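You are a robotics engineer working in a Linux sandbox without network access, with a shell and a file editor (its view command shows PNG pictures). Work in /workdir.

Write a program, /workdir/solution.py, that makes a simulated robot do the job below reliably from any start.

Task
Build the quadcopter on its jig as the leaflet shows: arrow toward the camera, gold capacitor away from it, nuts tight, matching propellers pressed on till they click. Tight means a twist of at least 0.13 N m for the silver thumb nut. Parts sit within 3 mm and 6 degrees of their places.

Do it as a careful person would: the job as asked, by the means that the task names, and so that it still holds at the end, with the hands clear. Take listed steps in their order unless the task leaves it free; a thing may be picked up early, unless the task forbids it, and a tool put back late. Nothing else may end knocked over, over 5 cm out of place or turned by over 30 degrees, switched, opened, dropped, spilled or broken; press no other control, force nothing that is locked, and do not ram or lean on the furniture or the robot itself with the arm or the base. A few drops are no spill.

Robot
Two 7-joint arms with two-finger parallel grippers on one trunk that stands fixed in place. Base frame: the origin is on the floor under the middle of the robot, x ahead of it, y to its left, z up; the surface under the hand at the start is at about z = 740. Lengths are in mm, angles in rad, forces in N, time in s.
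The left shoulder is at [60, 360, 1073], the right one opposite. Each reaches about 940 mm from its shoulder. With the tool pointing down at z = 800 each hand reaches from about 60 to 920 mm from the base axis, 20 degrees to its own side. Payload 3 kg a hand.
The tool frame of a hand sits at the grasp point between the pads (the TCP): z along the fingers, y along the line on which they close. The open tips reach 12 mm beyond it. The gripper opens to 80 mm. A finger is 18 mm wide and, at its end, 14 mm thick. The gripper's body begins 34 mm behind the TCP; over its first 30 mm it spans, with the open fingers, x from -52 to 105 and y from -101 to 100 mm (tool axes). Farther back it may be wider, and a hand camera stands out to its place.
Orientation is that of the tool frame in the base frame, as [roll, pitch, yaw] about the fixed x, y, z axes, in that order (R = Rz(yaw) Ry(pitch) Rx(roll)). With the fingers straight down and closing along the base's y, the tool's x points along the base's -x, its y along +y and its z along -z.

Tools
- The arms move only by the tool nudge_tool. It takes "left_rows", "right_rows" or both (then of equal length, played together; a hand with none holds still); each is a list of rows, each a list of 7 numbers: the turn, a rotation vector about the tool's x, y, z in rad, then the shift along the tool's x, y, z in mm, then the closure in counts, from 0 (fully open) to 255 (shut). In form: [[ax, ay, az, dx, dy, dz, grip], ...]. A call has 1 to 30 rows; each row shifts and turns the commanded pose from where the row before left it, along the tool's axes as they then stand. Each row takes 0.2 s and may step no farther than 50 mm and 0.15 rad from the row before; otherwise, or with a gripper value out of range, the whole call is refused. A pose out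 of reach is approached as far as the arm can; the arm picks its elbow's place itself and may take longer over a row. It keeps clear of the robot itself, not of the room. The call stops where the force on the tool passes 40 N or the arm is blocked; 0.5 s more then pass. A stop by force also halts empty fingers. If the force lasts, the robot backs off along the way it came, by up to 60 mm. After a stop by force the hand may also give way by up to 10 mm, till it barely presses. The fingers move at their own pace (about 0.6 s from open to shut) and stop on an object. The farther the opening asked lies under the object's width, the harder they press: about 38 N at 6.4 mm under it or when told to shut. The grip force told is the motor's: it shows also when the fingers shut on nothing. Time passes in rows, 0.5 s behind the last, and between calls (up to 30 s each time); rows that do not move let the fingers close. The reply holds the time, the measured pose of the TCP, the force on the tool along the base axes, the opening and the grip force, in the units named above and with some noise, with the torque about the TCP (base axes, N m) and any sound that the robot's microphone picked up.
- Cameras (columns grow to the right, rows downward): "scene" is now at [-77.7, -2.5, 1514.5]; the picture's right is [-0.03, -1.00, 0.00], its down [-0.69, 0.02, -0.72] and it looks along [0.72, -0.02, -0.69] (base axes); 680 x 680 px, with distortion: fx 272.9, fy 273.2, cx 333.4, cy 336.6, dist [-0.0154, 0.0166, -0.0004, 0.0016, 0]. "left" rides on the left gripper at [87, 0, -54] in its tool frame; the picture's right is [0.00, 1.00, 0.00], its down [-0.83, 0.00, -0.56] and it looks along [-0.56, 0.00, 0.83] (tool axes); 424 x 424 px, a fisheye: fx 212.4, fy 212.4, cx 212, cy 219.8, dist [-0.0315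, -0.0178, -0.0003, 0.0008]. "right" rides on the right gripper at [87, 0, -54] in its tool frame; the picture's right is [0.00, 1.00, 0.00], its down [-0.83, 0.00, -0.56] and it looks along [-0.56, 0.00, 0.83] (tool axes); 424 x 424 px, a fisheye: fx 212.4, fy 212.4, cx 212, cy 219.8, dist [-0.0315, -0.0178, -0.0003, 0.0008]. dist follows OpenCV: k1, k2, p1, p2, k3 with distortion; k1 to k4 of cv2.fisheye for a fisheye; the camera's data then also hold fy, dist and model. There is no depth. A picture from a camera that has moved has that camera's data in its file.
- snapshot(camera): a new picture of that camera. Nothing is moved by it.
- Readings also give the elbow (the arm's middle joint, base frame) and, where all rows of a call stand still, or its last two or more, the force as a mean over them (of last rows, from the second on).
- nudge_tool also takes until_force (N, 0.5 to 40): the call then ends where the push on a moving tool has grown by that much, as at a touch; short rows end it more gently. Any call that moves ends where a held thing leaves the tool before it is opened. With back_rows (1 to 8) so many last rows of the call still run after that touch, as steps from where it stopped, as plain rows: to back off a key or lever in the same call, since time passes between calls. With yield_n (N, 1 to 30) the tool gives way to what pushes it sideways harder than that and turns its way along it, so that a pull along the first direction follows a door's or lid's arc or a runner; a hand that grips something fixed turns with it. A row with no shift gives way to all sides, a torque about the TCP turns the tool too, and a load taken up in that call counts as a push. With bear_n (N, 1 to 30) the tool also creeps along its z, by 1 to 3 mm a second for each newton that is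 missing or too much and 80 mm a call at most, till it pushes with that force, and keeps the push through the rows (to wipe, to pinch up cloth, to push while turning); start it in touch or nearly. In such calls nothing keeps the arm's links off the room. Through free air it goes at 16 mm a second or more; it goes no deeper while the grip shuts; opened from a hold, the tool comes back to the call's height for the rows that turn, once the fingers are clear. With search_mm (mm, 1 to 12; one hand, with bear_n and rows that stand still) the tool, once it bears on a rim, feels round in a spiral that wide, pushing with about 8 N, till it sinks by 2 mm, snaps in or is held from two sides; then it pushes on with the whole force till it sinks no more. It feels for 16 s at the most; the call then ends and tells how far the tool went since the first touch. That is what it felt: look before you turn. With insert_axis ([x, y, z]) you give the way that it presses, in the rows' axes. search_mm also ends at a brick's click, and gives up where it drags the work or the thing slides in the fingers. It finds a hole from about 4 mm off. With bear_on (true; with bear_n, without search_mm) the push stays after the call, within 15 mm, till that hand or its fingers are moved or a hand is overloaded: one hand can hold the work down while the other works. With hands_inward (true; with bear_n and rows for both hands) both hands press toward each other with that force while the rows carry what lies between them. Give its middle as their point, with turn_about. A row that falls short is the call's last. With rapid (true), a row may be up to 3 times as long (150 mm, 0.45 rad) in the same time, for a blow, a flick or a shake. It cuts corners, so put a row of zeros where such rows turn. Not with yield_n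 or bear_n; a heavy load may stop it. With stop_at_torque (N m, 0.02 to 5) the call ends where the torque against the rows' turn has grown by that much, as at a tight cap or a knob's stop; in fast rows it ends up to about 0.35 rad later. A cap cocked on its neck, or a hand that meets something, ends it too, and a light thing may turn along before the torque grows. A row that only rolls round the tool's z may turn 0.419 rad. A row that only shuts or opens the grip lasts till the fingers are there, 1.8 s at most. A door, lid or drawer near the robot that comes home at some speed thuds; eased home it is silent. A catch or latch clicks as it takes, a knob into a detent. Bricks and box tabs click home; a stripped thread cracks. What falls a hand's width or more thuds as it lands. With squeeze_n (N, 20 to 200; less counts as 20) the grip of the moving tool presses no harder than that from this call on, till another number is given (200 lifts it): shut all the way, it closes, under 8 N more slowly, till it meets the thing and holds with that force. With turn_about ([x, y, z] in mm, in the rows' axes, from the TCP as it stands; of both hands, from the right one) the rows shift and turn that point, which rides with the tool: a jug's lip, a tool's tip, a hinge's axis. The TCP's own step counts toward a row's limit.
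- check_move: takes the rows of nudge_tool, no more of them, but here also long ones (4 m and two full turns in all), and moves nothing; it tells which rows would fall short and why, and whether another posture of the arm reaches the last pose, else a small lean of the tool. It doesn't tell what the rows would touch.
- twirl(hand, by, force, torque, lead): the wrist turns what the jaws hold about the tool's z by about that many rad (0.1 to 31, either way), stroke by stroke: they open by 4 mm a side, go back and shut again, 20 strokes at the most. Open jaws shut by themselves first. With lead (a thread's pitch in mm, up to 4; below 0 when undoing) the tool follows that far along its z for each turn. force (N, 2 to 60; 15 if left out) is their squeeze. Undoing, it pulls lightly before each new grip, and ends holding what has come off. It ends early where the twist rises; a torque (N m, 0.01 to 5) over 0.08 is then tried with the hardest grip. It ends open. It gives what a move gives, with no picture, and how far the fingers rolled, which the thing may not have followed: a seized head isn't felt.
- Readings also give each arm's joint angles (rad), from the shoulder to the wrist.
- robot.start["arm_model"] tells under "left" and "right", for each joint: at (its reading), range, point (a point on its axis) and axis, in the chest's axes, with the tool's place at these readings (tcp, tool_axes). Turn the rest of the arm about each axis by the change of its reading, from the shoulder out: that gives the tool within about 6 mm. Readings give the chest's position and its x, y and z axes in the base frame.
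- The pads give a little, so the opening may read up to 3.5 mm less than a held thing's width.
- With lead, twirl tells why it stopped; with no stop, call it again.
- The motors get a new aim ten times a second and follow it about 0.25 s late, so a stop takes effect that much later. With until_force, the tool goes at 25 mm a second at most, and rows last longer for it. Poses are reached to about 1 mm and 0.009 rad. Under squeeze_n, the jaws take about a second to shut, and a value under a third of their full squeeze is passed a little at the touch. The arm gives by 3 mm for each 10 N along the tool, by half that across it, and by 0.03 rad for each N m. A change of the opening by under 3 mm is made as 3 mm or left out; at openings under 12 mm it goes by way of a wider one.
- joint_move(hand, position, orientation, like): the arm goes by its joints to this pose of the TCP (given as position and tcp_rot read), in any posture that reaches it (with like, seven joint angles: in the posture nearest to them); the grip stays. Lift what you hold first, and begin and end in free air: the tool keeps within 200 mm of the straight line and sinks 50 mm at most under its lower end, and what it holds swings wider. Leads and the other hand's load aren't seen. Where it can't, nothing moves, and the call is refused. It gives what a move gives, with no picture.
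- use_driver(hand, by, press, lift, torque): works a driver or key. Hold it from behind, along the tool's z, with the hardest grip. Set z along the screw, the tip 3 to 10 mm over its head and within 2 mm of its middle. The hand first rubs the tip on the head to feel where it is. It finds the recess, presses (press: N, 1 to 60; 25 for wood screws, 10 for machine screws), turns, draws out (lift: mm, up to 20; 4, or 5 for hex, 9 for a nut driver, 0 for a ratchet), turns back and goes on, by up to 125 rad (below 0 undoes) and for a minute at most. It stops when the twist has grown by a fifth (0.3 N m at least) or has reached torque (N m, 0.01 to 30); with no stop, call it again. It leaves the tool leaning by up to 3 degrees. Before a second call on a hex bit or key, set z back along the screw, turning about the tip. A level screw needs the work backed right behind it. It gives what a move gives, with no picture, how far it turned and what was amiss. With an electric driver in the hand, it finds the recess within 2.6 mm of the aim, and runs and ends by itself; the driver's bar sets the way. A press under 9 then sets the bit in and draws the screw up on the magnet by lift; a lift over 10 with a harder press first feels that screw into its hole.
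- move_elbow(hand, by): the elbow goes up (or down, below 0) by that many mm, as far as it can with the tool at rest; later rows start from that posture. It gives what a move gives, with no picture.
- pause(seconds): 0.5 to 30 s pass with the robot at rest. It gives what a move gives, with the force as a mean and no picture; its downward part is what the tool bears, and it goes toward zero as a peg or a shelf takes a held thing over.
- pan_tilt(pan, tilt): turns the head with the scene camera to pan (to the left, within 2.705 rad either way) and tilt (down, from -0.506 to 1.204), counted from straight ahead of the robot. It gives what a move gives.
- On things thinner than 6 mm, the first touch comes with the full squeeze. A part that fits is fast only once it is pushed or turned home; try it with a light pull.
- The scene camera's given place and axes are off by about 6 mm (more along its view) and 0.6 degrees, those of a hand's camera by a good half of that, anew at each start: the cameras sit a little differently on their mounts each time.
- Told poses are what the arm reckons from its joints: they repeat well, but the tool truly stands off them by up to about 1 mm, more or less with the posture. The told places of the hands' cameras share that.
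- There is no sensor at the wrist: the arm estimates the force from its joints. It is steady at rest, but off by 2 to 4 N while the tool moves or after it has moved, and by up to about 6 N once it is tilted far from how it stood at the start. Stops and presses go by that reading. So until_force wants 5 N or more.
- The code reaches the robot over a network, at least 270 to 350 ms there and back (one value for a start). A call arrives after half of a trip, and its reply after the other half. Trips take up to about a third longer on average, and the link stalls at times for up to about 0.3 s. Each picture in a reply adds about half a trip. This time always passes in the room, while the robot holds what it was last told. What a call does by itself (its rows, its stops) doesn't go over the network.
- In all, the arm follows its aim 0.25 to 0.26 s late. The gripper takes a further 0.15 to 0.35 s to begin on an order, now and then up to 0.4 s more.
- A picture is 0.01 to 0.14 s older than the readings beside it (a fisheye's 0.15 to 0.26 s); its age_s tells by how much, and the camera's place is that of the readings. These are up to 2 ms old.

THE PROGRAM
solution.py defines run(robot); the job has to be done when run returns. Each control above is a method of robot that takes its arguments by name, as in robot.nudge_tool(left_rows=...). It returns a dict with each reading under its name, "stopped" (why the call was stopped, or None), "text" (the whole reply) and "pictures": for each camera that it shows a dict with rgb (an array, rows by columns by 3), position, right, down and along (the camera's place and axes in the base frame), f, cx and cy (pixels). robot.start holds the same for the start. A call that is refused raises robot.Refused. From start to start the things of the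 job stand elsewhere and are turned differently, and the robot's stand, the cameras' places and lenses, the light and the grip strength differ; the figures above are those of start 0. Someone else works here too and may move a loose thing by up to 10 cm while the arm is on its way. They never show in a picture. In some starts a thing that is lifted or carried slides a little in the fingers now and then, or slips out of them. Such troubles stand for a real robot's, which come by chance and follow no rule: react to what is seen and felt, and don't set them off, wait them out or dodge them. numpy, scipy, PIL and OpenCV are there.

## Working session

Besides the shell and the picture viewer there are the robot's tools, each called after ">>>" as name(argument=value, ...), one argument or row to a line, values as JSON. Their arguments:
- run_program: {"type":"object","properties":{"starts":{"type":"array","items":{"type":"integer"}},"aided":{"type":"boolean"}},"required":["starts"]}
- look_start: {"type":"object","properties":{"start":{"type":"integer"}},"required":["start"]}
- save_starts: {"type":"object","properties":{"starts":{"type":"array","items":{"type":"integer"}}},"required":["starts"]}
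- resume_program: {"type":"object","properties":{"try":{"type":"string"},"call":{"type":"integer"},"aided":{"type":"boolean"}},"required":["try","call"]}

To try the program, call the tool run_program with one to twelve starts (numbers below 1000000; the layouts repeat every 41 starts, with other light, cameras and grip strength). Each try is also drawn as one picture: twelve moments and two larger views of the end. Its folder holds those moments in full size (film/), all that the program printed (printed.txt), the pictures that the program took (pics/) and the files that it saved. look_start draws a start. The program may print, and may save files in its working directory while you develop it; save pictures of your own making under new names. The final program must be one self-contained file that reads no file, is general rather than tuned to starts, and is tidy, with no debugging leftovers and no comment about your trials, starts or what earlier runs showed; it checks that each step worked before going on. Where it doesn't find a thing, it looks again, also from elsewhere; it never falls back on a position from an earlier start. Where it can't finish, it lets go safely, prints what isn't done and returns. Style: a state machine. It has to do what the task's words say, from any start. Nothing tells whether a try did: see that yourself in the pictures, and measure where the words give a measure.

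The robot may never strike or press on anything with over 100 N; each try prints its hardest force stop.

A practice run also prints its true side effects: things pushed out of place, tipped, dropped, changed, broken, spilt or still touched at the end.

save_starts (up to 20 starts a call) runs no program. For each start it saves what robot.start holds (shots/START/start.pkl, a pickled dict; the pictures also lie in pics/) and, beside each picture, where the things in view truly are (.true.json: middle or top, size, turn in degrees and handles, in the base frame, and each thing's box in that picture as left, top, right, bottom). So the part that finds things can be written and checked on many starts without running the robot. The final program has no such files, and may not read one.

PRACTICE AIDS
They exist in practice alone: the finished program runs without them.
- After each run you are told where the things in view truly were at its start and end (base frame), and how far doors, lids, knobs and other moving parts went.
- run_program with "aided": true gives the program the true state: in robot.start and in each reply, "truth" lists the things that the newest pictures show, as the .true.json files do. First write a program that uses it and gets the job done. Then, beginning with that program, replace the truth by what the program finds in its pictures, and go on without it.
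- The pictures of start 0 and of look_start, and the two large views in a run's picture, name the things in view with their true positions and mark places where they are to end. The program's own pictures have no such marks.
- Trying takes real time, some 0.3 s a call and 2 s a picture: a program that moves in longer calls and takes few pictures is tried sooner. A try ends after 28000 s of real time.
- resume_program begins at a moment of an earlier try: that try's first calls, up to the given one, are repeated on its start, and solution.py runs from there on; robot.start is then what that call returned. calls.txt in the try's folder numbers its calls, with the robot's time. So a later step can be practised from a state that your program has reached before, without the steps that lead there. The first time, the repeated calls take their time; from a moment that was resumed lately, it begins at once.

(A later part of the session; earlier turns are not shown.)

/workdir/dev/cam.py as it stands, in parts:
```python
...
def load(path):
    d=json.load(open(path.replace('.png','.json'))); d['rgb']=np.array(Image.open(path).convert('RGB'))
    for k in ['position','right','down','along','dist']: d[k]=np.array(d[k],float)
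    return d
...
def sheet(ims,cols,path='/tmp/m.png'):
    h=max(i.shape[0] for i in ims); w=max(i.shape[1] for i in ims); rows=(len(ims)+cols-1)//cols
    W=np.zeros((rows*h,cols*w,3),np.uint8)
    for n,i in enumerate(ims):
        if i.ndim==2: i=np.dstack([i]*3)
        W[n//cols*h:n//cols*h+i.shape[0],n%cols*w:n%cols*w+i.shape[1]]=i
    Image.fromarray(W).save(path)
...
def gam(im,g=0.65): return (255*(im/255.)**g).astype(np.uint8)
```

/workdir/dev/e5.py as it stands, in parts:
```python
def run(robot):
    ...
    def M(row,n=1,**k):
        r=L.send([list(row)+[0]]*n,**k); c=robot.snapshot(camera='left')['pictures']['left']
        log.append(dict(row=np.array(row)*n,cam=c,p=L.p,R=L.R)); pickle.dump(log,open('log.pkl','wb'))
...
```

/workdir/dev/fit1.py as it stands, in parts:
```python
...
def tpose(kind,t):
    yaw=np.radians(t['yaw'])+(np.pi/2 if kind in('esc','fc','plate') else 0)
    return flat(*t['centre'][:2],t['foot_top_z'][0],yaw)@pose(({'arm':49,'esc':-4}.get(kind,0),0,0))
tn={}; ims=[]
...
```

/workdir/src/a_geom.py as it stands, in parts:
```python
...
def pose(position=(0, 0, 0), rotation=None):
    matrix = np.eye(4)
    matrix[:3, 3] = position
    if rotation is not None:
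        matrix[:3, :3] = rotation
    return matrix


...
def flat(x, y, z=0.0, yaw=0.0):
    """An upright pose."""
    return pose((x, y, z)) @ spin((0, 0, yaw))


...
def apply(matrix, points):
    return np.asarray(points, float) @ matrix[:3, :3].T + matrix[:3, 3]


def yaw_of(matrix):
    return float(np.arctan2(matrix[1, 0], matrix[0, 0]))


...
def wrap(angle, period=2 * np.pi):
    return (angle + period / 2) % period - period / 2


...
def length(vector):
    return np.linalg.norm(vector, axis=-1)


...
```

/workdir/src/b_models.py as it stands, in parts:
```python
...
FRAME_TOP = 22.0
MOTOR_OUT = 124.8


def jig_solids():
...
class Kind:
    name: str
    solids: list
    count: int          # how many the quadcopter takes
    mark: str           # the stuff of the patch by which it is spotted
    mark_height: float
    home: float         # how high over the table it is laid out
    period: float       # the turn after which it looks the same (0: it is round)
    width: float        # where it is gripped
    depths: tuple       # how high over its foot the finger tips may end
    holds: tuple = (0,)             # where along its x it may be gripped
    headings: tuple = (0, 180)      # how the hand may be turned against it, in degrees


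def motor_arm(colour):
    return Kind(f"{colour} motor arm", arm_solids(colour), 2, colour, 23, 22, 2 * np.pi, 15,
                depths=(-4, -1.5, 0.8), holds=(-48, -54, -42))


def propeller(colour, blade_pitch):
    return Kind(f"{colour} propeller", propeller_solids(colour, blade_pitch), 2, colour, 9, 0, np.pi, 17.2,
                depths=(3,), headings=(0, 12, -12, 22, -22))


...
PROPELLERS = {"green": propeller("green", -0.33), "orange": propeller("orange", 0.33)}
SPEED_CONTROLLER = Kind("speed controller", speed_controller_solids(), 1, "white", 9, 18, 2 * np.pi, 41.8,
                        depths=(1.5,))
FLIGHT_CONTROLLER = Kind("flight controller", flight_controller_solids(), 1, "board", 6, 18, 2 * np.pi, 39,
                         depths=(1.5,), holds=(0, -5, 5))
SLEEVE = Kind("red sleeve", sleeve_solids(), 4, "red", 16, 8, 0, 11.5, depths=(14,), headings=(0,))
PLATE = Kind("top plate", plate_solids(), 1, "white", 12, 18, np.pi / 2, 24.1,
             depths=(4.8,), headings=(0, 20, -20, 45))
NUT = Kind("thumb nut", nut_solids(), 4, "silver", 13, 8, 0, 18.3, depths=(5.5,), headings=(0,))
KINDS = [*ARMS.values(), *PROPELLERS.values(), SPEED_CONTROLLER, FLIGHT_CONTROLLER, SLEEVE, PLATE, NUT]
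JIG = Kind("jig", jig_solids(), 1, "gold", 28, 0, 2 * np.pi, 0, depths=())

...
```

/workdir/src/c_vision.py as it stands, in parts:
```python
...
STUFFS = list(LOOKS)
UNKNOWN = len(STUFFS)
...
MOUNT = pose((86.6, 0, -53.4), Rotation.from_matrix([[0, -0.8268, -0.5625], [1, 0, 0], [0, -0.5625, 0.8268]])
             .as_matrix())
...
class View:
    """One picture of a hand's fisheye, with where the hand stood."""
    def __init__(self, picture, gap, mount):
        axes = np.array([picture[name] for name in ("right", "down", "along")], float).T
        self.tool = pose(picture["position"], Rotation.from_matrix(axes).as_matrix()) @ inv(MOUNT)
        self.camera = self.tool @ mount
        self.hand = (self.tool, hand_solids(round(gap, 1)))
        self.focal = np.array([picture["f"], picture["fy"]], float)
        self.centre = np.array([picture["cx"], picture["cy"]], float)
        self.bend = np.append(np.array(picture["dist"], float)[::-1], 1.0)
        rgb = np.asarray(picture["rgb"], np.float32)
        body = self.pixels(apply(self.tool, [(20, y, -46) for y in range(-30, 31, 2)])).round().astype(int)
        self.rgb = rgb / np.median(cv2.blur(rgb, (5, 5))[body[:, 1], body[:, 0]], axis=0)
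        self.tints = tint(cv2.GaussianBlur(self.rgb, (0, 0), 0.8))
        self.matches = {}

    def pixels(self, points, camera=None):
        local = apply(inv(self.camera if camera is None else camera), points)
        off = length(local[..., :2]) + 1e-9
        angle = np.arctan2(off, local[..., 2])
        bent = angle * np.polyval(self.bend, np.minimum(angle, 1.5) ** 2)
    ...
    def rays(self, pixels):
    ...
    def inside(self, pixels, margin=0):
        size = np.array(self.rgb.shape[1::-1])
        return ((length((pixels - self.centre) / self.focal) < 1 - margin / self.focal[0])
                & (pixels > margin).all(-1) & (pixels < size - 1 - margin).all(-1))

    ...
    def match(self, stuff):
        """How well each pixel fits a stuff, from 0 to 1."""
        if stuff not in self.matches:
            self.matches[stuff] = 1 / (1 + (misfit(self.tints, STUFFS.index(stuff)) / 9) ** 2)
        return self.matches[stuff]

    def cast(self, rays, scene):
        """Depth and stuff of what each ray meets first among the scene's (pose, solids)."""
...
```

```bash
cd /workdir; python3 - <<'E'
p='/workdir/src/c_vision.py'
s=open(p).read()
s=s.replace('''        self.matches = {}
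''','''        self.matches = {}
        grid = np.stack(np.meshgrid(*(np.arange(0.5, size, 2) for size in rgb.shape[1::-1])), -1)
        hidden = np.isfinite(self.cast(self.rays(grid).reshape(-1, 3), [self.hand])[0]).reshape(grid.shape[:2])
        hidden = cv2.resize((hidden | ~self.inside(grid)).astype(np.uint8), rgb.shape[1::-1])
        self.clear = cv2.dilate(hidden, np.ones((5, 5))) == 0
''')
s+='''def likeness(view, kind, place, slack=0.0):
    """How well the view shows the kind within slack mm of place, from 0 to 1 (None: it is out of sight),
    and the pose that fits best."""
    outline = view.pixels(apply(place, np.vstack([solid.corners for solid in kind.solids])))
    size = np.array(view.clear.shape[::-1])
    if view.inside(outline).mean() < 0.5:
        return None, place
    stride = int(np.ceil(np.sqrt(np.prod(np.ptp(outline, axis=0)) / 2000)))
    low, high = np.maximum(outline.min(0) - 5 * stride, 0), np.minimum(outline.max(0) + 5 * stride, size)
    grid = np.stack(np.meshgrid(*(np.arange(int(a), int(b), stride) for a, b in zip(low, high))), -1)
    stuff = view.cast(view.rays(grid).reshape(-1, 3), [(place, kind.solids)])[1].reshape(grid.shape[:2])
    body, clear = stuff != UNKNOWN, view.clear[grid[..., 1], grid[..., 0]]
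    near, far = (cv2.dilate(body.astype(np.uint8), np.ones((width, width))) > 0 for width in (3, 7))
    if (body & clear).sum() <= 0.55 * body.sum() or not (far & ~near & clear).any():
        return None, place
    mark = apply(place, (0, 0, kind.mark_height))
    span = np.linspace(-1, 1, 11 if slack else 1) * slack * view.focal[0] / length(mark - view.camera[:3, 3])
    shifts = np.unique(np.round(list(itertools.product(span, span))).astype(int), axis=0)

    def mean(match, mask):
        pixels = grid[mask & clear][::1 + mask.sum() // 250]
        pixels = np.clip(pixels + shifts[:, None], 0, size - 1)
        return match[pixels[..., 1], pixels[..., 0]].mean(1)

    shown = [number for number in np.unique(stuff[body & clear]) if STUFFS[number] != "vague"]
    if not shown:
        return None, place
    score = np.average([mean(view.match(STUFFS[number]), stuff == number) for number in shown], axis=0,
                       weights=[(stuff == number).sum() ** 0.7 for number in shown])
    score *= np.sqrt(mean(np.maximum(view.match("wood"), view.match("table")), far & ~near))
    moved = view.point(view.pixels(mark) + shifts[score.argmax()], mark[2]) - mark
    return score.max(), pose(moved) @ place


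def patches(view, stuff):
    """The middle and the area, in pixels, of each patch of a stuff."""
    mask = ((view.match(stuff) > 0.5) & view.clear).astype(np.uint8)
    _, _, stats, middles = cv2.connectedComponentsWithStats(mask)
    return zip(middles[1:], stats[1:, cv2.CC_STAT_AREA])


def spot(view, kind, table, wanted):
    """The (likeness, pose) of what may be of this kind, at the places that wanted lets through."""
    found = []
    for middle, area in patches(view, kind.mark):
        point = view.point(middle, table + kind.home + kind.mark_height)
        scale = view.focal[0] / length(point - view.camera[:3, 3])
        if not (0.15 < area / scale ** 2 / kind.mark_area < 2.2 and wanted(point)):
            continue
        around = tuple(slice(max(int(at - 40 * scale), 0), int(at + 40 * scale)) for at in middle[::-1])
        on_wood = view.match("wood")[around].mean() > 0.8 * view.match("table")[around].mean()
        foot = table + (max(kind.home, TRAY_TOP) if on_wood else 0)
        place = flat(*view.point(middle, foot + kind.mark_height)[:2], foot)
        best = 0, place
        turns = np.arange(0, kind.period or 0.1, np.pi / 12)
        for slack, yaws in ((12, turns), (5, np.radians([-8, -4, 0, 4, 8])), (2, np.radians([-2, 0, 2]))):
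            tries = [likeness(view, kind, best[1] @ flat(0, 0, 0, yaw), slack)
                     for yaw in (yaws if kind.period else [0])]
            best = max([best] + [one for one in tries if one[0] is not None], key=lambda one: one[0])
            if best[0] < 0.3:
                break
        found.append(best)
    return sorted(found, key=lambda one: -one[0])


'''
open(p,'w').write(s)
p='/workdir/src/b_models.py'
s=open(p).read()
s=s.replace("    mark_height: float\n","    mark_height: float\n    mark_area: float\n")
s=s.replace("colour, 23, 22,","colour, 23, 650, 22,").replace("colour, 9, 0, np.pi","colour, 9, 1600, 0, np.pi").replace('"white", 9, 18,','"white", 9, 800, 18,').replace('"board", 6, 18,','"board", 6, 800, 18,').replace('"red", 16, 8,','"red", 16, 280, 8,').replace('"white", 12, 18,','"white", 12, 520, 18,').replace('"silver", 13, 8,','"silver", 13, 300, 8,').replace('"gold", 28, 0,','"gold", 28, 400, 0,')
s=s.replace("MOTOR_OUT = 124.8\n","MOTOR_OUT = 124.8\nTRAY_TOP = 8.0\n")
open(p,'w').write(s)
E
cat > dev/t_spot.py <<'E'
from lib import *
def truth_pose(t):
    n=t['name'].replace('small ','').replace('silver ',''); k=[k for k in KINDS if k.name==n][0]
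    yaw=np.radians(t['yaw'])+(np.pi/2 if k in(SPEED_CONTROLLER,FLIGHT_CONTROLLER,PLATE) else 0)
    return k,flat(*t['centre'][:2],t['foot_top_z'][0],yaw)@pose((49 if 'arm' in n else -4 if k is SPEED_CONTROLLER else 0,0,0))
def truths(s):
    T=json.load(open(f'/workdir/shots/{s}/pics/000_scene.true.json')); T=T if isinstance(T,list) else T['things']
    T=[truth_pose(t) for t in T]
    n=[p for k,p in T if k is NUT][0]; S=sorted([p for k,p in T if k is SLEEVE],key=lambda p:-p[1,3])
    return T+[(NUT,pose(p[:3,3]-S[0][:3,3])@n) for p in S[1:]]
if __name__=='__main__':
  good={k.name:[] for k in KINDS}; bad={k.name:[] for k in KINDS}; err={k.name:[] for k in KINDS}; miss=0
  for s in range(int(sys.argv[1]),int(sys.argv[2])):
    st=pickle.load(open(f'/workdir/shots/{s}/start.pkl','rb')); T=truths(s); t0=time.time()
    for h,kinds in (('left',KINDS[:4]),('right',KINDS[4:])):
        v=View(st['pictures'][h],80,MOUNT)
        for k in kinds:
            F=spot(v,k,740,lambda p:540<p[0]<1000 and abs(p[1])<600 and length(p[:2]-v.camera[:2,3])<450)
            for sc,P in F:
                d=[(length(P[:3,3]-Q[:3,3]),np.degrees(wrap(yaw_of(P)-yaw_of(Q),k.period)) if k.period else 0) for kk,Q in T if kk is k]
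                d=min(d) if d else (99,0)
                if d[0]<16 and abs(d[1])<20: good[k.name].append(sc); err[k.name].append(d)
                else:
                    bad[k.name].append(sc)
                    if sc>.5: print(s,k.name,sc,P[:3,3],d)
    print(s,round(time.time()-t0,1),end='; ',flush=True)
  print()
  for k in good: print(k,len(good[k]),np.percentile(good[k],[0,5,25,50]),'bad',len(bad[k]),np.sort(bad[k])[-4:],'err',np.abs(err[k]).max(0))
E
cd dev; export OMP_NUM_THREADS=1; (python3 t_spot.py 0 20 > /tmp/a.txt 2>&1 &  python3 t_spot.py 20 40 > /tmp/b.txt 2>&1; wait); cat /tmp/a.txt /tmp/b.txt
```

```text
0 orange motor arm 0.6327544254579058 [739.5  369.84 740.  ] (np.float64(31.268803904299265), np.float64(0.9999999999999887))
0 top plate 0.5753744186099274 [771.49  22.15 740.  ] (np.float64(393.53276971767434), np.float64(7.999999999999998))
0 thumb nut 0.5425094567348575 [ 937.41 -210.07  748.  ] (np.float64(255.91652824095908), 0)
0 thumb nut 0.5380019681489956 [ 934.35 -279.89  748.  ] (np.float64(262.73163726623625), 0)
0 thumb nut 0.5085409146395781 [740.9   57.19 740.  ] (np.float64(258.1283074431559), 0)
0 thumb nut 0.5000422205105046 [ 934.33 -255.66  748.  ] (np.float64(259.7517071217574), 0)
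0 4.0; 1 orange motor arm 0.7427165880028057 [711.24 334.61 740.  ] (np.float64(25.190982762206605), np.float64(-0.9999999999999887))
1 orange motor arm 0.7105468143246546 [716.37 145.82 740.  ] (np.float64(27.481229505109816), np.float64(0.9999999999999887))
1 top plate 0.6102930493771529 [766.91   7.11 740.  ] (np.float64(300.2025295788467), np.float64(-10.000000000000002))
1 3.2; 2 orange motor arm 0.7037728673555296 [689.91 407.9  740.  ] (np.float64(29.99117724374094), np.float64(0.0))
2 top plate 0.5951703813212468 [759.6   -0.01 758.  ] (np.float64(382.02341727156505), np.float64(3.0000000000000044))
2 3.1; 3 orange motor arm 0.7248472298346247 [705.7  164.47 740.  ] (np.float64(24.85328738743691), np.float64(-5.088887490341627e-14))
3 top plate 0.5304830197837745 [741.55 -17.28 758.  ] (np.float64(284.19900739544727), np.float64(-28.0))
3 3.6; 4 orange motor arm 0.7317154937030257 [691.68 175.76 740.  ] (np.float64(23.55208894279293), np.float64(0.9999999999999887))
4 orange motor arm 0.6849147923211322 [707.94 365.44 740.  ] (np.float64(24.744559197386902), np.float64(-0.9999999999999887))
4 top plate 0.616065971420908 [752.45   8.79 758.  ] (np.float64(369.35952881640486), np.float64(13.000000000000005))
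4 top plate 0.5747889899619287 [768.9   25.17 740.  ] (np.float64(382.53056446043746), np.float64(5.000000000000007))
4 3.2; 5 orange motor arm 0.6539701411110497 [695.26 459.63 740.  ] (np.float64(27.02940893539551), np.float64(0.0))
5 top plate 0.5840713379690848 [777.36  24.98 740.  ] (np.float64(433.3682741337958), np.float64(7.0000000000000036))
5 top plate 0.5659352889792718 [768.41  31.22 740.  ] (np.float64(441.176326183076), np.float64(-4.999999999999995))
5 thumb nut 0.547966359376228 [845.57  16.09 740.  ] (np.float64(321.38480445476154), 0)
5 thumb nut 0.5088845136441166 [763.32  88.07 740.  ] (np.float64(352.57756464162816), 0)
5 3.6; 6 orange motor arm 0.6683505610087477 [735.01 211.84 740.  ] (np.float64(26.553800825238145), np.float64(0.0))
6 orange motor arm 0.6567560707868597 [692.98 399.57 740.  ] (np.float64(26.58387502255461), np.float64(0.0))
6 top plate 0.5980014478903035 [769.11  24.98 740.  ] (np.float64(423.90907254221287), np.float64(4.000000000000005))
6 top plate 0.5873092026421661 [767.05  31.87 740.  ] (np.float64(431.02536138689743), np.float64(13.000000000000005))
6 thumb nut 0.5698769041749255 [839.94  17.46 740.  ] (np.float64(323.2274186009945), 0)
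6 thumb nut 0.5009289056967561 [753.99  93.11 740.  ] (np.float64(351.2182232075768), 0)
6 4.0; 7 orange motor arm 0.6357211762364156 [688.86 438.55 740.  ] (np.float64(26.282575906779915), np.float64(-0.9999999999999887))
7 top plate 0.6166020630604626 [755.06   8.79 758.  ] (np.float64(442.6889975417941), np.float64(15.999999999999996))
7 3.6; 8 orange motor arm 0.7404655149502425 [679.38 172.75 740.  ] (np.float64(23.674370534032704), np.float64(0.9999999999999633))
8 top plate 0.5894045459649653 [772.85  -2.36 740.  ] (np.float64(399.4154807205306), np.float64(2.0000000000000093))
8 top plate 0.5255830195799494 [777.42  36.99 740.  ] (np.float64(438.54150036446583), np.float64(-28.99999999999998))
8 thumb nut 0.5747088829176631 [ 870.41 -244.32  748.  ] (np.float64(260.42489721727924), 0)
8 thumb nut 0.5728390096560884 [ 868.33 -321.47  748.  ] (np.float64(265.12167682292073), 0)
8 thumb nut 0.5263294737174182 [844.16   3.58 740.  ] (np.float64(339.4236892444714), 0)
8 3.5; 9 orange motor arm 0.622104659410459 [714.52 441.47 740.  ] (np.float64(29.883537604810567), np.float64(-0.9999999999999887))
9 top plate 0.6070107647660229 [759.12  15.26 740.  ] (np.float64(347.0525752105667), np.float64(-14.999999999999996))
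9 top plate 0.5879312378982658 [758.62  18.75 740.  ] (np.float64(350.56375711045837), np.float64(-1.9999999999999964))
9 3.1; 10 orange motor arm 0.6766060739284214 [730.53 178.01 740.  ] (np.float64(24.99048882244373), np.float64(0.0))
10 orange motor arm 0.6684738116924579 [693.46 365.1  740.  ] (np.float64(23.26414782483968), np.float64(2.0000000000000027))
10 top plate 0.604689974691987 [744.6    0.12 758.  ] (np.float64(404.0686250590228), np.float64(-42.00000000000001))
10 top plate 0.5427465426853214 [751.56  31.18 740.  ] (np.float64(432.6129883872971), np.float64(-5.000000000000001))
10 3.5; 11 orange motor arm 0.6847637437427363 [699.32 160.65 740.  ] (np.float64(28.633684579263825), np.float64(1.999999999999952))
11 top plate 0.5883801641498164 [773.43  18.56 740.  ] (np.float64(370.23047328445165), np.float64(0.9999999999999887))
11 thumb nut 0.5235714457962243 [804.39  48.8  740.  ] (np.float64(252.84196242227932), 0)
11 3.1; 12 green motor arm 0.5855451462166857 [749.22 414.43 740.  ] (np.float64(33.25126235275255), np.float64(0.9999999999999887))
12 orange motor arm 0.5891646050716589 [742.26 477.95 740.  ] (np.float64(31.85909113390065), np.float64(-0.9999999999999887))
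12 green propeller 0.645604982520428 [795.8  431.27 740.  ] (np.float64(39.32231560229058), np.float64(-2.0000000000000027))
12 top plate 0.5911321211111734 [747.91   3.05 758.  ] (np.float64(412.56756618578424), np.float64(-3.999999999999999))
12 top plate 0.5438252524130448 [772.15   3.75 740.  ] (np.float64(409.16096427622546), np.float64(37.000000000000014))
12 top plate 0.5314965987978162 [757.2   31.36 740.  ] (np.float64(438.86442601467655), np.float64(43.00000000000001))
12 3.2; 13 green motor arm 0.7261772611173897 [719.82 272.65 740.  ] (np.float64(29.728755390975714), np.float64(2.0000000000000027))
13 orange motor arm 0.6816809186509957 [715.2  207.18 740.  ] (np.float64(28.116529956611615), np.float64(0.0))
13 orange motor arm 0.6379192246342321 [723.96 398.31 740.  ] (np.float64(31.445589625899903), np.float64(0.0))
13 top plate 0.6008629602352958 [749.96  10.89 758.  ] (np.float64(355.6823385944811), np.float64(0.0))
13 top plate 0.5207658621016885 [758.76  36.49 740.  ] (np.float64(379.57050531962), np.float64(27.99999999999999))
13 thumb nut 0.5502142533581897 [830.06  10.13 740.  ] (np.float64(256.93901758326905), 0)
13 thumb nut 0.5462328137667484 [ 907.62 -184.81  748.  ] (np.float64(258.93938562385), 0)
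13 3.2; 14 orange motor arm 0.6673783731026948 [696.65 460.94 740.  ] (np.float64(28.073485000492184), np.float64(0.0))
14 top plate 0.587484685343697 [768.14  -7.85 740.  ] (np.float64(289.96346711018697), np.float64(-13.0))
14 thumb nut 0.5157365473130275 [782.28 -44.18 740.  ] (np.float64(250.62776146146643), 0)
14 3.4; 15 orange motor arm 0.7417224463214527 [701.35 131.74 740.  ] (np.float64(25.47043378745184), np.float64(0.0))
15 orange propeller 0.642516362793734 [763.74 326.92 740.  ] (np.float64(33.28034989153745), np.float64(1.0000000000000013))
15 top plate 0.642405705805076 [754.59   8.2  758.  ] (np.float64(322.69142575167183), np.float64(-13.999999999999995))
15 thumb nut 0.6509824817923576 [833.86   9.74 740.  ] (np.float64(328.67978237183684), 0)
15 3.5; 16 orange motor arm 0.7046650931312503 [717.22 245.52 740.  ] (np.float64(26.230242974788677), np.float64(0.9999999999999887))
16 orange motor arm 0.6541601370316272 [724.18 431.46 740.  ] (np.float64(26.37998538526681), np.float64(-0.9999999999999887))
16 top plate 0.5995140446633201 [773.29  14.06 740.  ] (np.float64(403.89089509720196), np.float64(-15.000000000000009))
16 3.1; 17 orange motor arm 0.6476943193735168 [726.7  419.98 740.  ] (np.float64(30.11283946979049), np.float64(0.9999999999999887))
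17 top plate 0.5643165306331639 [774.24  -5.76 740.  ] (np.float64(343.7335562784777), np.float64(-10.000000000000002))
17 top plate 0.537056182171566 [776.61  34.27 740.  ] (np.float64(382.4252057080399), np.float64(-10.000000000000002))
17 thumb nut 0.5322692834872215 [ 889.23 -204.34  748.  ] (np.float64(259.16658301747566), 0)
17 3.5; 18 top plate 0.6066992035547859 [770.11   0.12 740.  ] (np.float64(343.41295584770194), np.float64(-3.0000000000000044))
18 1.0; 19 orange motor arm 0.718355403278465 [705.73 239.01 740.  ] (np.float64(31.711584581964416), np.float64(0.9999999999999887))
19 orange motor arm 0.6820351544277117 [708.7  431.51 740.  ] (np.float64(33.271729053925434), np.float64(0.9999999999999887))
19 top plate 0.5957885172433406 [764.48   7.24 740.  ] (np.float64(365.4317638592465), np.float64(-22.000000000000007))
19 top plate 0.5227157413345986 [792.43  26.21 740.  ] (np.float64(380.39639486676026), np.float64(7.999999999999998))
19 thumb nut 0.5022235836567644 [625.68 173.43 748.  ] (np.float64(360.70156739317406), 0)
19 4.1; 
green motor arm 36 [0.67 0.69 0.7  0.72] bad 77 [0.46 0.49 0.59 0.73] err [10.05  2.  ]
orange motor arm 11 [0.64 0.65 0.66 0.69] bad 120 [0.73 0.74 0.74 0.74] err [7.4 1. ]
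green propeller 31 [0.72 0.77 0.79 0.81] bad 77 [0.45 0.45 0.49 0.65] err [12.28  2.  ]
orange propeller 30 [0.64 0.65 0.67 0.7 ] bad 86 [0.45 0.45 0.45 0.64] err [14.41  2.  ]
speed controller 22 [0.55 0.58 0.6  0.61] bad 189 [0.48 0.48 0.49 0.49] err [12.31  6.  ]
flight controller 17 [0.48 0.5  0.53 0.54] bad 0 [] err [10.28  5.  ]
red sleeve 80 [0.61 0.63 0.66 0.69] bad 5 [0.4  0.43 0.44 0.49] err [8.69 0.  ]
top plate 19 [0.83 0.87 0.9  0.91] bad 225 [0.61 0.62 0.62 0.64] err [11.52  6.  ]
thumb nut 79 [0.85 0.87 0.88 0.89] bad 115 [0.57 0.57 0.57 0.65] err [8.5 0. ]
20 orange motor arm 0.6551190797760681 [738.99 455.5  740.  ] (np.float64(25.131974613057423), np.float64(-2.0000000000000027))
20 top plate 0.6210748955074863 [748.42   1.62 758.  ] (np.float64(392.56574454450276), np.float64(-27.0))
20 top plate 0.5380347005157875 [759.41  40.3  740.  ] (np.float64(429.04356245429915), np.float64(-31.000000000000007))
20 3.6; 21 orange motor arm 0.656451908885182 [738.1  160.25 740.  ] (np.float64(27.37285876603029), np.float64(0.9999999999999887))
21 speed controller 0.5235000405933878 [671.73 -78.71 740.  ] (np.float64(181.1386380060338), np.float64(-49.00000000000001))
21 top plate 0.5813839441008496 [775.69  -4.5  740.  ] (np.float64(337.68560544297367), np.float64(-7.999999999999998))
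21 3.5; 22 orange motor arm 0.7220613086479869 [709.92 128.61 740.  ] (np.float64(25.53158784135253), np.float64(0.0))
22 top plate 0.5934926250815789 [774.8   -7.87 740.  ] (np.float64(337.66935633844884), np.float64(23.000000000000007))
22 3.1; 23 orange motor arm 0.7106717781306338 [699.5  381.14 740.  ] (np.float64(25.941952756988027), np.float64(0.9999999999999887))
23 top plate 0.5996273547940824 [752.16  -4.81 758.  ] (np.float64(405.091751382929), np.float64(0.0))
23 3.4; 24 orange motor arm 0.7237292314773319 [710.66 255.64 740.  ] (np.float64(31.203173216444302), np.float64(0.0))
24 orange motor arm 0.6778877432423943 [722.36 449.04 740.  ] (np.float64(33.145848302328154), np.float64(0.0))
24 top plate 0.6178400990491912 [781.78  17.85 740.  ] (np.float64(405.19941529057684), np.float64(-2.0000000000000027))
24 2.9; 25 orange motor arm 0.6297893097648646 [731.14 324.53 740.  ] (np.float64(25.948912935722383), np.float64(-2.0000000000000537))
25 top plate 0.6019120272854818 [762.92  32.35 740.  ] (np.float64(400.74444659621105), np.float64(-0.999999999999995))
25 top plate 0.5971997177893106 [761.24  38.45 740.  ] (np.float64(406.93892257341815), np.float64(18.0))
25 thumb nut 0.6117934812794292 [831.22  25.72 740.  ] (np.float64(333.9868188263685), 0)
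25 thumb nut 0.5562932737195343 [ 932.28 -476.5   740.  ] (np.float64(347.35830222741095), 0)
25 3.2; 26 orange motor arm 0.6381161638409869 [711.48 436.98 740.  ] (np.float64(30.81751815624817), np.float64(-0.9999999999999887))
26 top plate 0.6179708414249688 [746.97  -6.3  758.  ] (np.float64(362.3884060342803), np.float64(-13.999999999999995))
26 top plate 0.5418256419329758 [758.74  29.31 740.  ] (np.float64(397.0312212350138), np.float64(36.999999999999986))
26 3.5; 27 top plate 0.6001721592987234 [770.44  16.47 740.  ] (np.float64(346.59521134907214), np.float64(1.0000000000000013))
27 top plate 0.5145643825485635 [766.02  39.58 740.  ] (np.float64(370.09788316373545), np.float64(18.0))
27 thumb nut 0.5647851942283381 [ 905.89 -166.53  748.  ] (np.float64(261.23916592167484), 0)
27 3.5; 28 orange motor arm 0.6921344025288911 [734.58 128.85 740.  ] (np.float64(27.49837645385309), np.float64(-0.9999999999999887))
28 green propeller 0.6381273574024271 [794.07 188.79 740.  ] (np.float64(42.103960138213594), np.float64(0.0))
28 top plate 0.6072978262373978 [778.72  34.78 740.  ] (np.float64(354.24468617776796), np.float64(3.0000000000000044))
28 top plate 0.5804941687722079 [777.32  40.72 740.  ] (np.float64(360.32478415467614), np.float64(22.000000000000007))
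28 top plate 0.530527854048481 [795.61  35.66 740.  ] (np.float64(352.68018829161593), np.float64(14.000000000000007))
28 thumb nut 0.5626210119952736 [ 928.21 -166.96  748.  ] (np.float64(271.43366699495493), 0)
28 thumb nut 0.5087242624791255 [760.18  57.84 740.  ] (np.float64(237.56541672164573), 0)
28 thumb nut 0.506315496246933 [ 928.84 -198.82  748.  ] (np.float64(275.1875050272085), 0)
28 3.4; 29 orange motor arm 0.709763947635587 [684.45 190.77 740.  ] (np.float64(25.045089830108868), np.float64(0.9999999999999887))
29 orange motor arm 0.6929089650858243 [701.23 380.28 740.  ] (np.float64(23.222878478740824), np.float64(-0.9999999999999887))
29 top plate 0.5979369226533365 [784.71  16.28 740.  ] (np.float64(361.67353448681695), np.float64(-6.000000000000009))
29 3.2; 30 orange motor arm 0.6557520316500395 [722.53 425.85 740.  ] (np.float64(30.381276428689585), np.float64(-0.9999999999999887))
30 top plate 0.6231978358304694 [774.86  28.37 740.  ] (np.float64(462.35336362380536), np.float64(32.99999999999999))
30 thumb nut 0.5566228415028973 [ 925.24 -320.6   748.  ] (np.float64(261.16400630374784), 0)
30 3.1; 31 orange motor arm 0.7095388129983223 [726.23 227.13 740.  ] (np.float64(25.129009835169157), np.float64(-0.9999999999999887))
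31 orange motor arm 0.6904785973609968 [718.66 418.86 740.  ] (np.float64(25.48601114492955), np.float64(-0.9999999999999887))
31 top plate 0.6216709285801474 [766.07  17.38 740.  ] (np.float64(406.5109791720256), np.float64(-6.999999999999997))
31 top plate 0.563553502297571 [780.04  22.42 740.  ] (np.float64(409.8692128081342), np.float64(3.999999999999999))
31 3.4; 32 orange motor arm 0.7167964290225899 [711.09 136.36 740.  ] (np.float64(25.572772070902595), np.float64(-1.0000000000000395))
32 orange motor arm 0.7076560604986522 [740.49 329.44 740.  ] (np.float64(25.891485887236023), np.float64(-1.0000000000000395))
32 top plate 0.6036370872105111 [756.86   0.03 758.  ] (np.float64(393.76695148956657), np.float64(-6.999999999999997))
32 3.3; 33 orange motor arm 0.693540207062814 [703.18 160.83 740.  ] (np.float64(25.171861581427038), np.float64(0.9999999999999887))
33 orange motor arm 0.6588616714294931 [725.69 348.21 740.  ] (np.float64(24.72001267054352), np.float64(-2.0000000000000537))
33 top plate 0.6167859507311245 [759.56  -1.37 758.  ] (np.float64(339.23979218557395), np.float64(-27.0))
33 top plate 0.5083939037040677 [767.63  44.42 740.  ] (np.float64(383.12385359420614), np.float64(27.0))
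33 thumb nut 0.5001235753727438 [ 913.54 -246.74  748.  ] (np.float64(273.54466096846016), 0)
33 3.3; 34 orange motor arm 0.7015936076183151 [731.74 224.71 740.  ] (np.float64(26.425977378465458), np.float64(0.0))
34 orange motor arm 0.6531673431555979 [718.33 410.25 740.  ] (np.float64(25.851899656686868), np.float64(0.0))
34 top plate 0.5739494378434645 [754.17  -2.25 758.  ] (np.float64(386.46970058389843), np.float64(-24.000000000000007))
34 top plate 0.5352195461073573 [777.06  43.38 740.  ] (np.float64(424.74990284271126), np.float64(-20.000000000000004))
34 2.9; 35 orange motor arm 0.6735557102570088 [715.44 263.55 740.  ] (np.float64(23.6040232756898), np.float64(-0.9999999999999887))
35 orange motor arm 0.6365905303110082 [724.85 449.16 740.  ] (np.float64(24.59235666657889), np.float64(-0.9999999999999887))
35 top plate 0.5836512229101491 [774.13  13.66 740.  ] (np.float64(385.6609676178364), np.float64(1.2722218725854067e-14))
35 3.1; 36 orange motor arm 0.6918137708817491 [707.48 137.7  740.  ] (np.float64(23.164444144254084), np.float64(-2.0000000000000027))
36 orange motor arm 0.6727528673515649 [689.4  329.79 740.  ] (np.float64(23.976984011067955), np.float64(-2.0000000000000027))
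36 top plate 0.6197570984794007 [772.71  21.1  740.  ] (np.float64(395.5407319828747), np.float64(-6.000000000000002))
36 top plate 0.5961855666179323 [770.28  22.9  740.  ] (np.float64(397.6666233104351), np.float64(-3.999999999999999))
36 top plate 0.5701956879038109 [776.23  20.35 740.  ] (np.float64(394.3090075504437), np.float64(20.000000000000004))
36 thumb nut 0.5335715708024252 [ 894.58 -215.91  748.  ] (np.float64(260.90937679860406), 0)
36 3.7; 37 orange motor arm 0.6776249005400455 [731.37 139.31 740.  ] (np.float64(26.86793577416726), np.float64(0.9999999999999887))
37 top plate 0.611062354860215 [746.32  -3.4  758.  ] (np.float64(315.58184315840214), np.float64(-13.000000000000005))
37 4.7; 38 orange motor arm 0.6805885112727289 [718.72 388.83 740.  ] (np.float64(24.50376549198587), np.float64(0.0))
38 top plate 0.6431623526798704 [780.02  31.1  740.  ] (np.float64(411.07175245594675), np.float64(-1.9999999999999964))
38 top plate 0.6303948563371311 [778.61  32.14 740.  ] (np.float64(412.2352438220251), np.float64(6.000000000000002))
38 thumb nut 0.9321965512742532 [ 820.94 -529.71  740.  ] (np.float64(233.01455296497195), 0)
38 thumb nut 0.5706798042224213 [ 884.9  -222.22  748.  ] (np.float64(260.0862242530943), 0)
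38 3.4; 39 orange motor arm 0.7056433448008094 [715.72 174.24 740.  ] (np.float64(25.595512254718358), np.float64(0.0))
39 top plate 0.5874636580945135 [773.18  20.77 740.  ] (np.float64(449.1948294513662), np.float64(17.00000000000001))
39 thumb nut 0.5013717051866956 [ 916.44 -302.89  748.  ] (np.float64(255.29416188967502), 0)
39 4.0; 
green motor arm 39 [0.64 0.67 0.69 0.71] bad 81 [0.44 0.45 0.45 0.45] err [9.41 2.  ]
orange motor arm 13 [0.6  0.62 0.65 0.68] bad 132 [0.71 0.72 0.72 0.72] err [7.14 2.  ]
green propeller 33 [0.67 0.71 0.79 0.81] bad 81 [0.45 0.46 0.46 0.64] err [13.85  2.  ]
orange propeller 37 [0.55 0.62 0.65 0.69] bad 94 [0.44 0.45 0.49 0.5 ] err [15.42  1.  ]
speed controller 20 [0.56 0.56 0.59 0.61] bad 194 [0.49 0.49 0.49 0.52] err [10.5  6. ]
flight controller 14 [0.48 0.49 0.51 0.53] bad 2 [0.28 0.32] err [13.8  9. ]
red sleeve 80 [0.65 0.67 0.69 0.7 ] bad 8 [0.44 0.44 0.45 0.46] err [11.95  0.  ]
top plate 15 [0.88 0.88 0.9  0.92] bad 219 [0.62 0.62 0.63 0.64] err [10.1  6. ]
thumb nut 79 [0.83 0.86 0.88 0.9 ] bad 90 [0.56 0.57 0.61 0.93] err [12.1  0. ]
```

```bash
cd /workdir/dev; export OMP_NUM_THREADS=1; cat > /tmp/v.py <<'E'
import sys; sys.path.insert(0,'/workdir/dev')
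from cam import *
ims=[cv2.resize(gam(load(f'/workdir/shots/{s}/pics/000_{h}.png')['rgb'],0.8)[::-1,::-1][40:300],None,fx=1.7,fy=1.7,interpolation=cv2.INTER_CUBIC) for s in (38,18,15) for h in ('left','right')]
sheet(ims,2)
E
python3 /tmp/v.py
```

```text
(no output)
```

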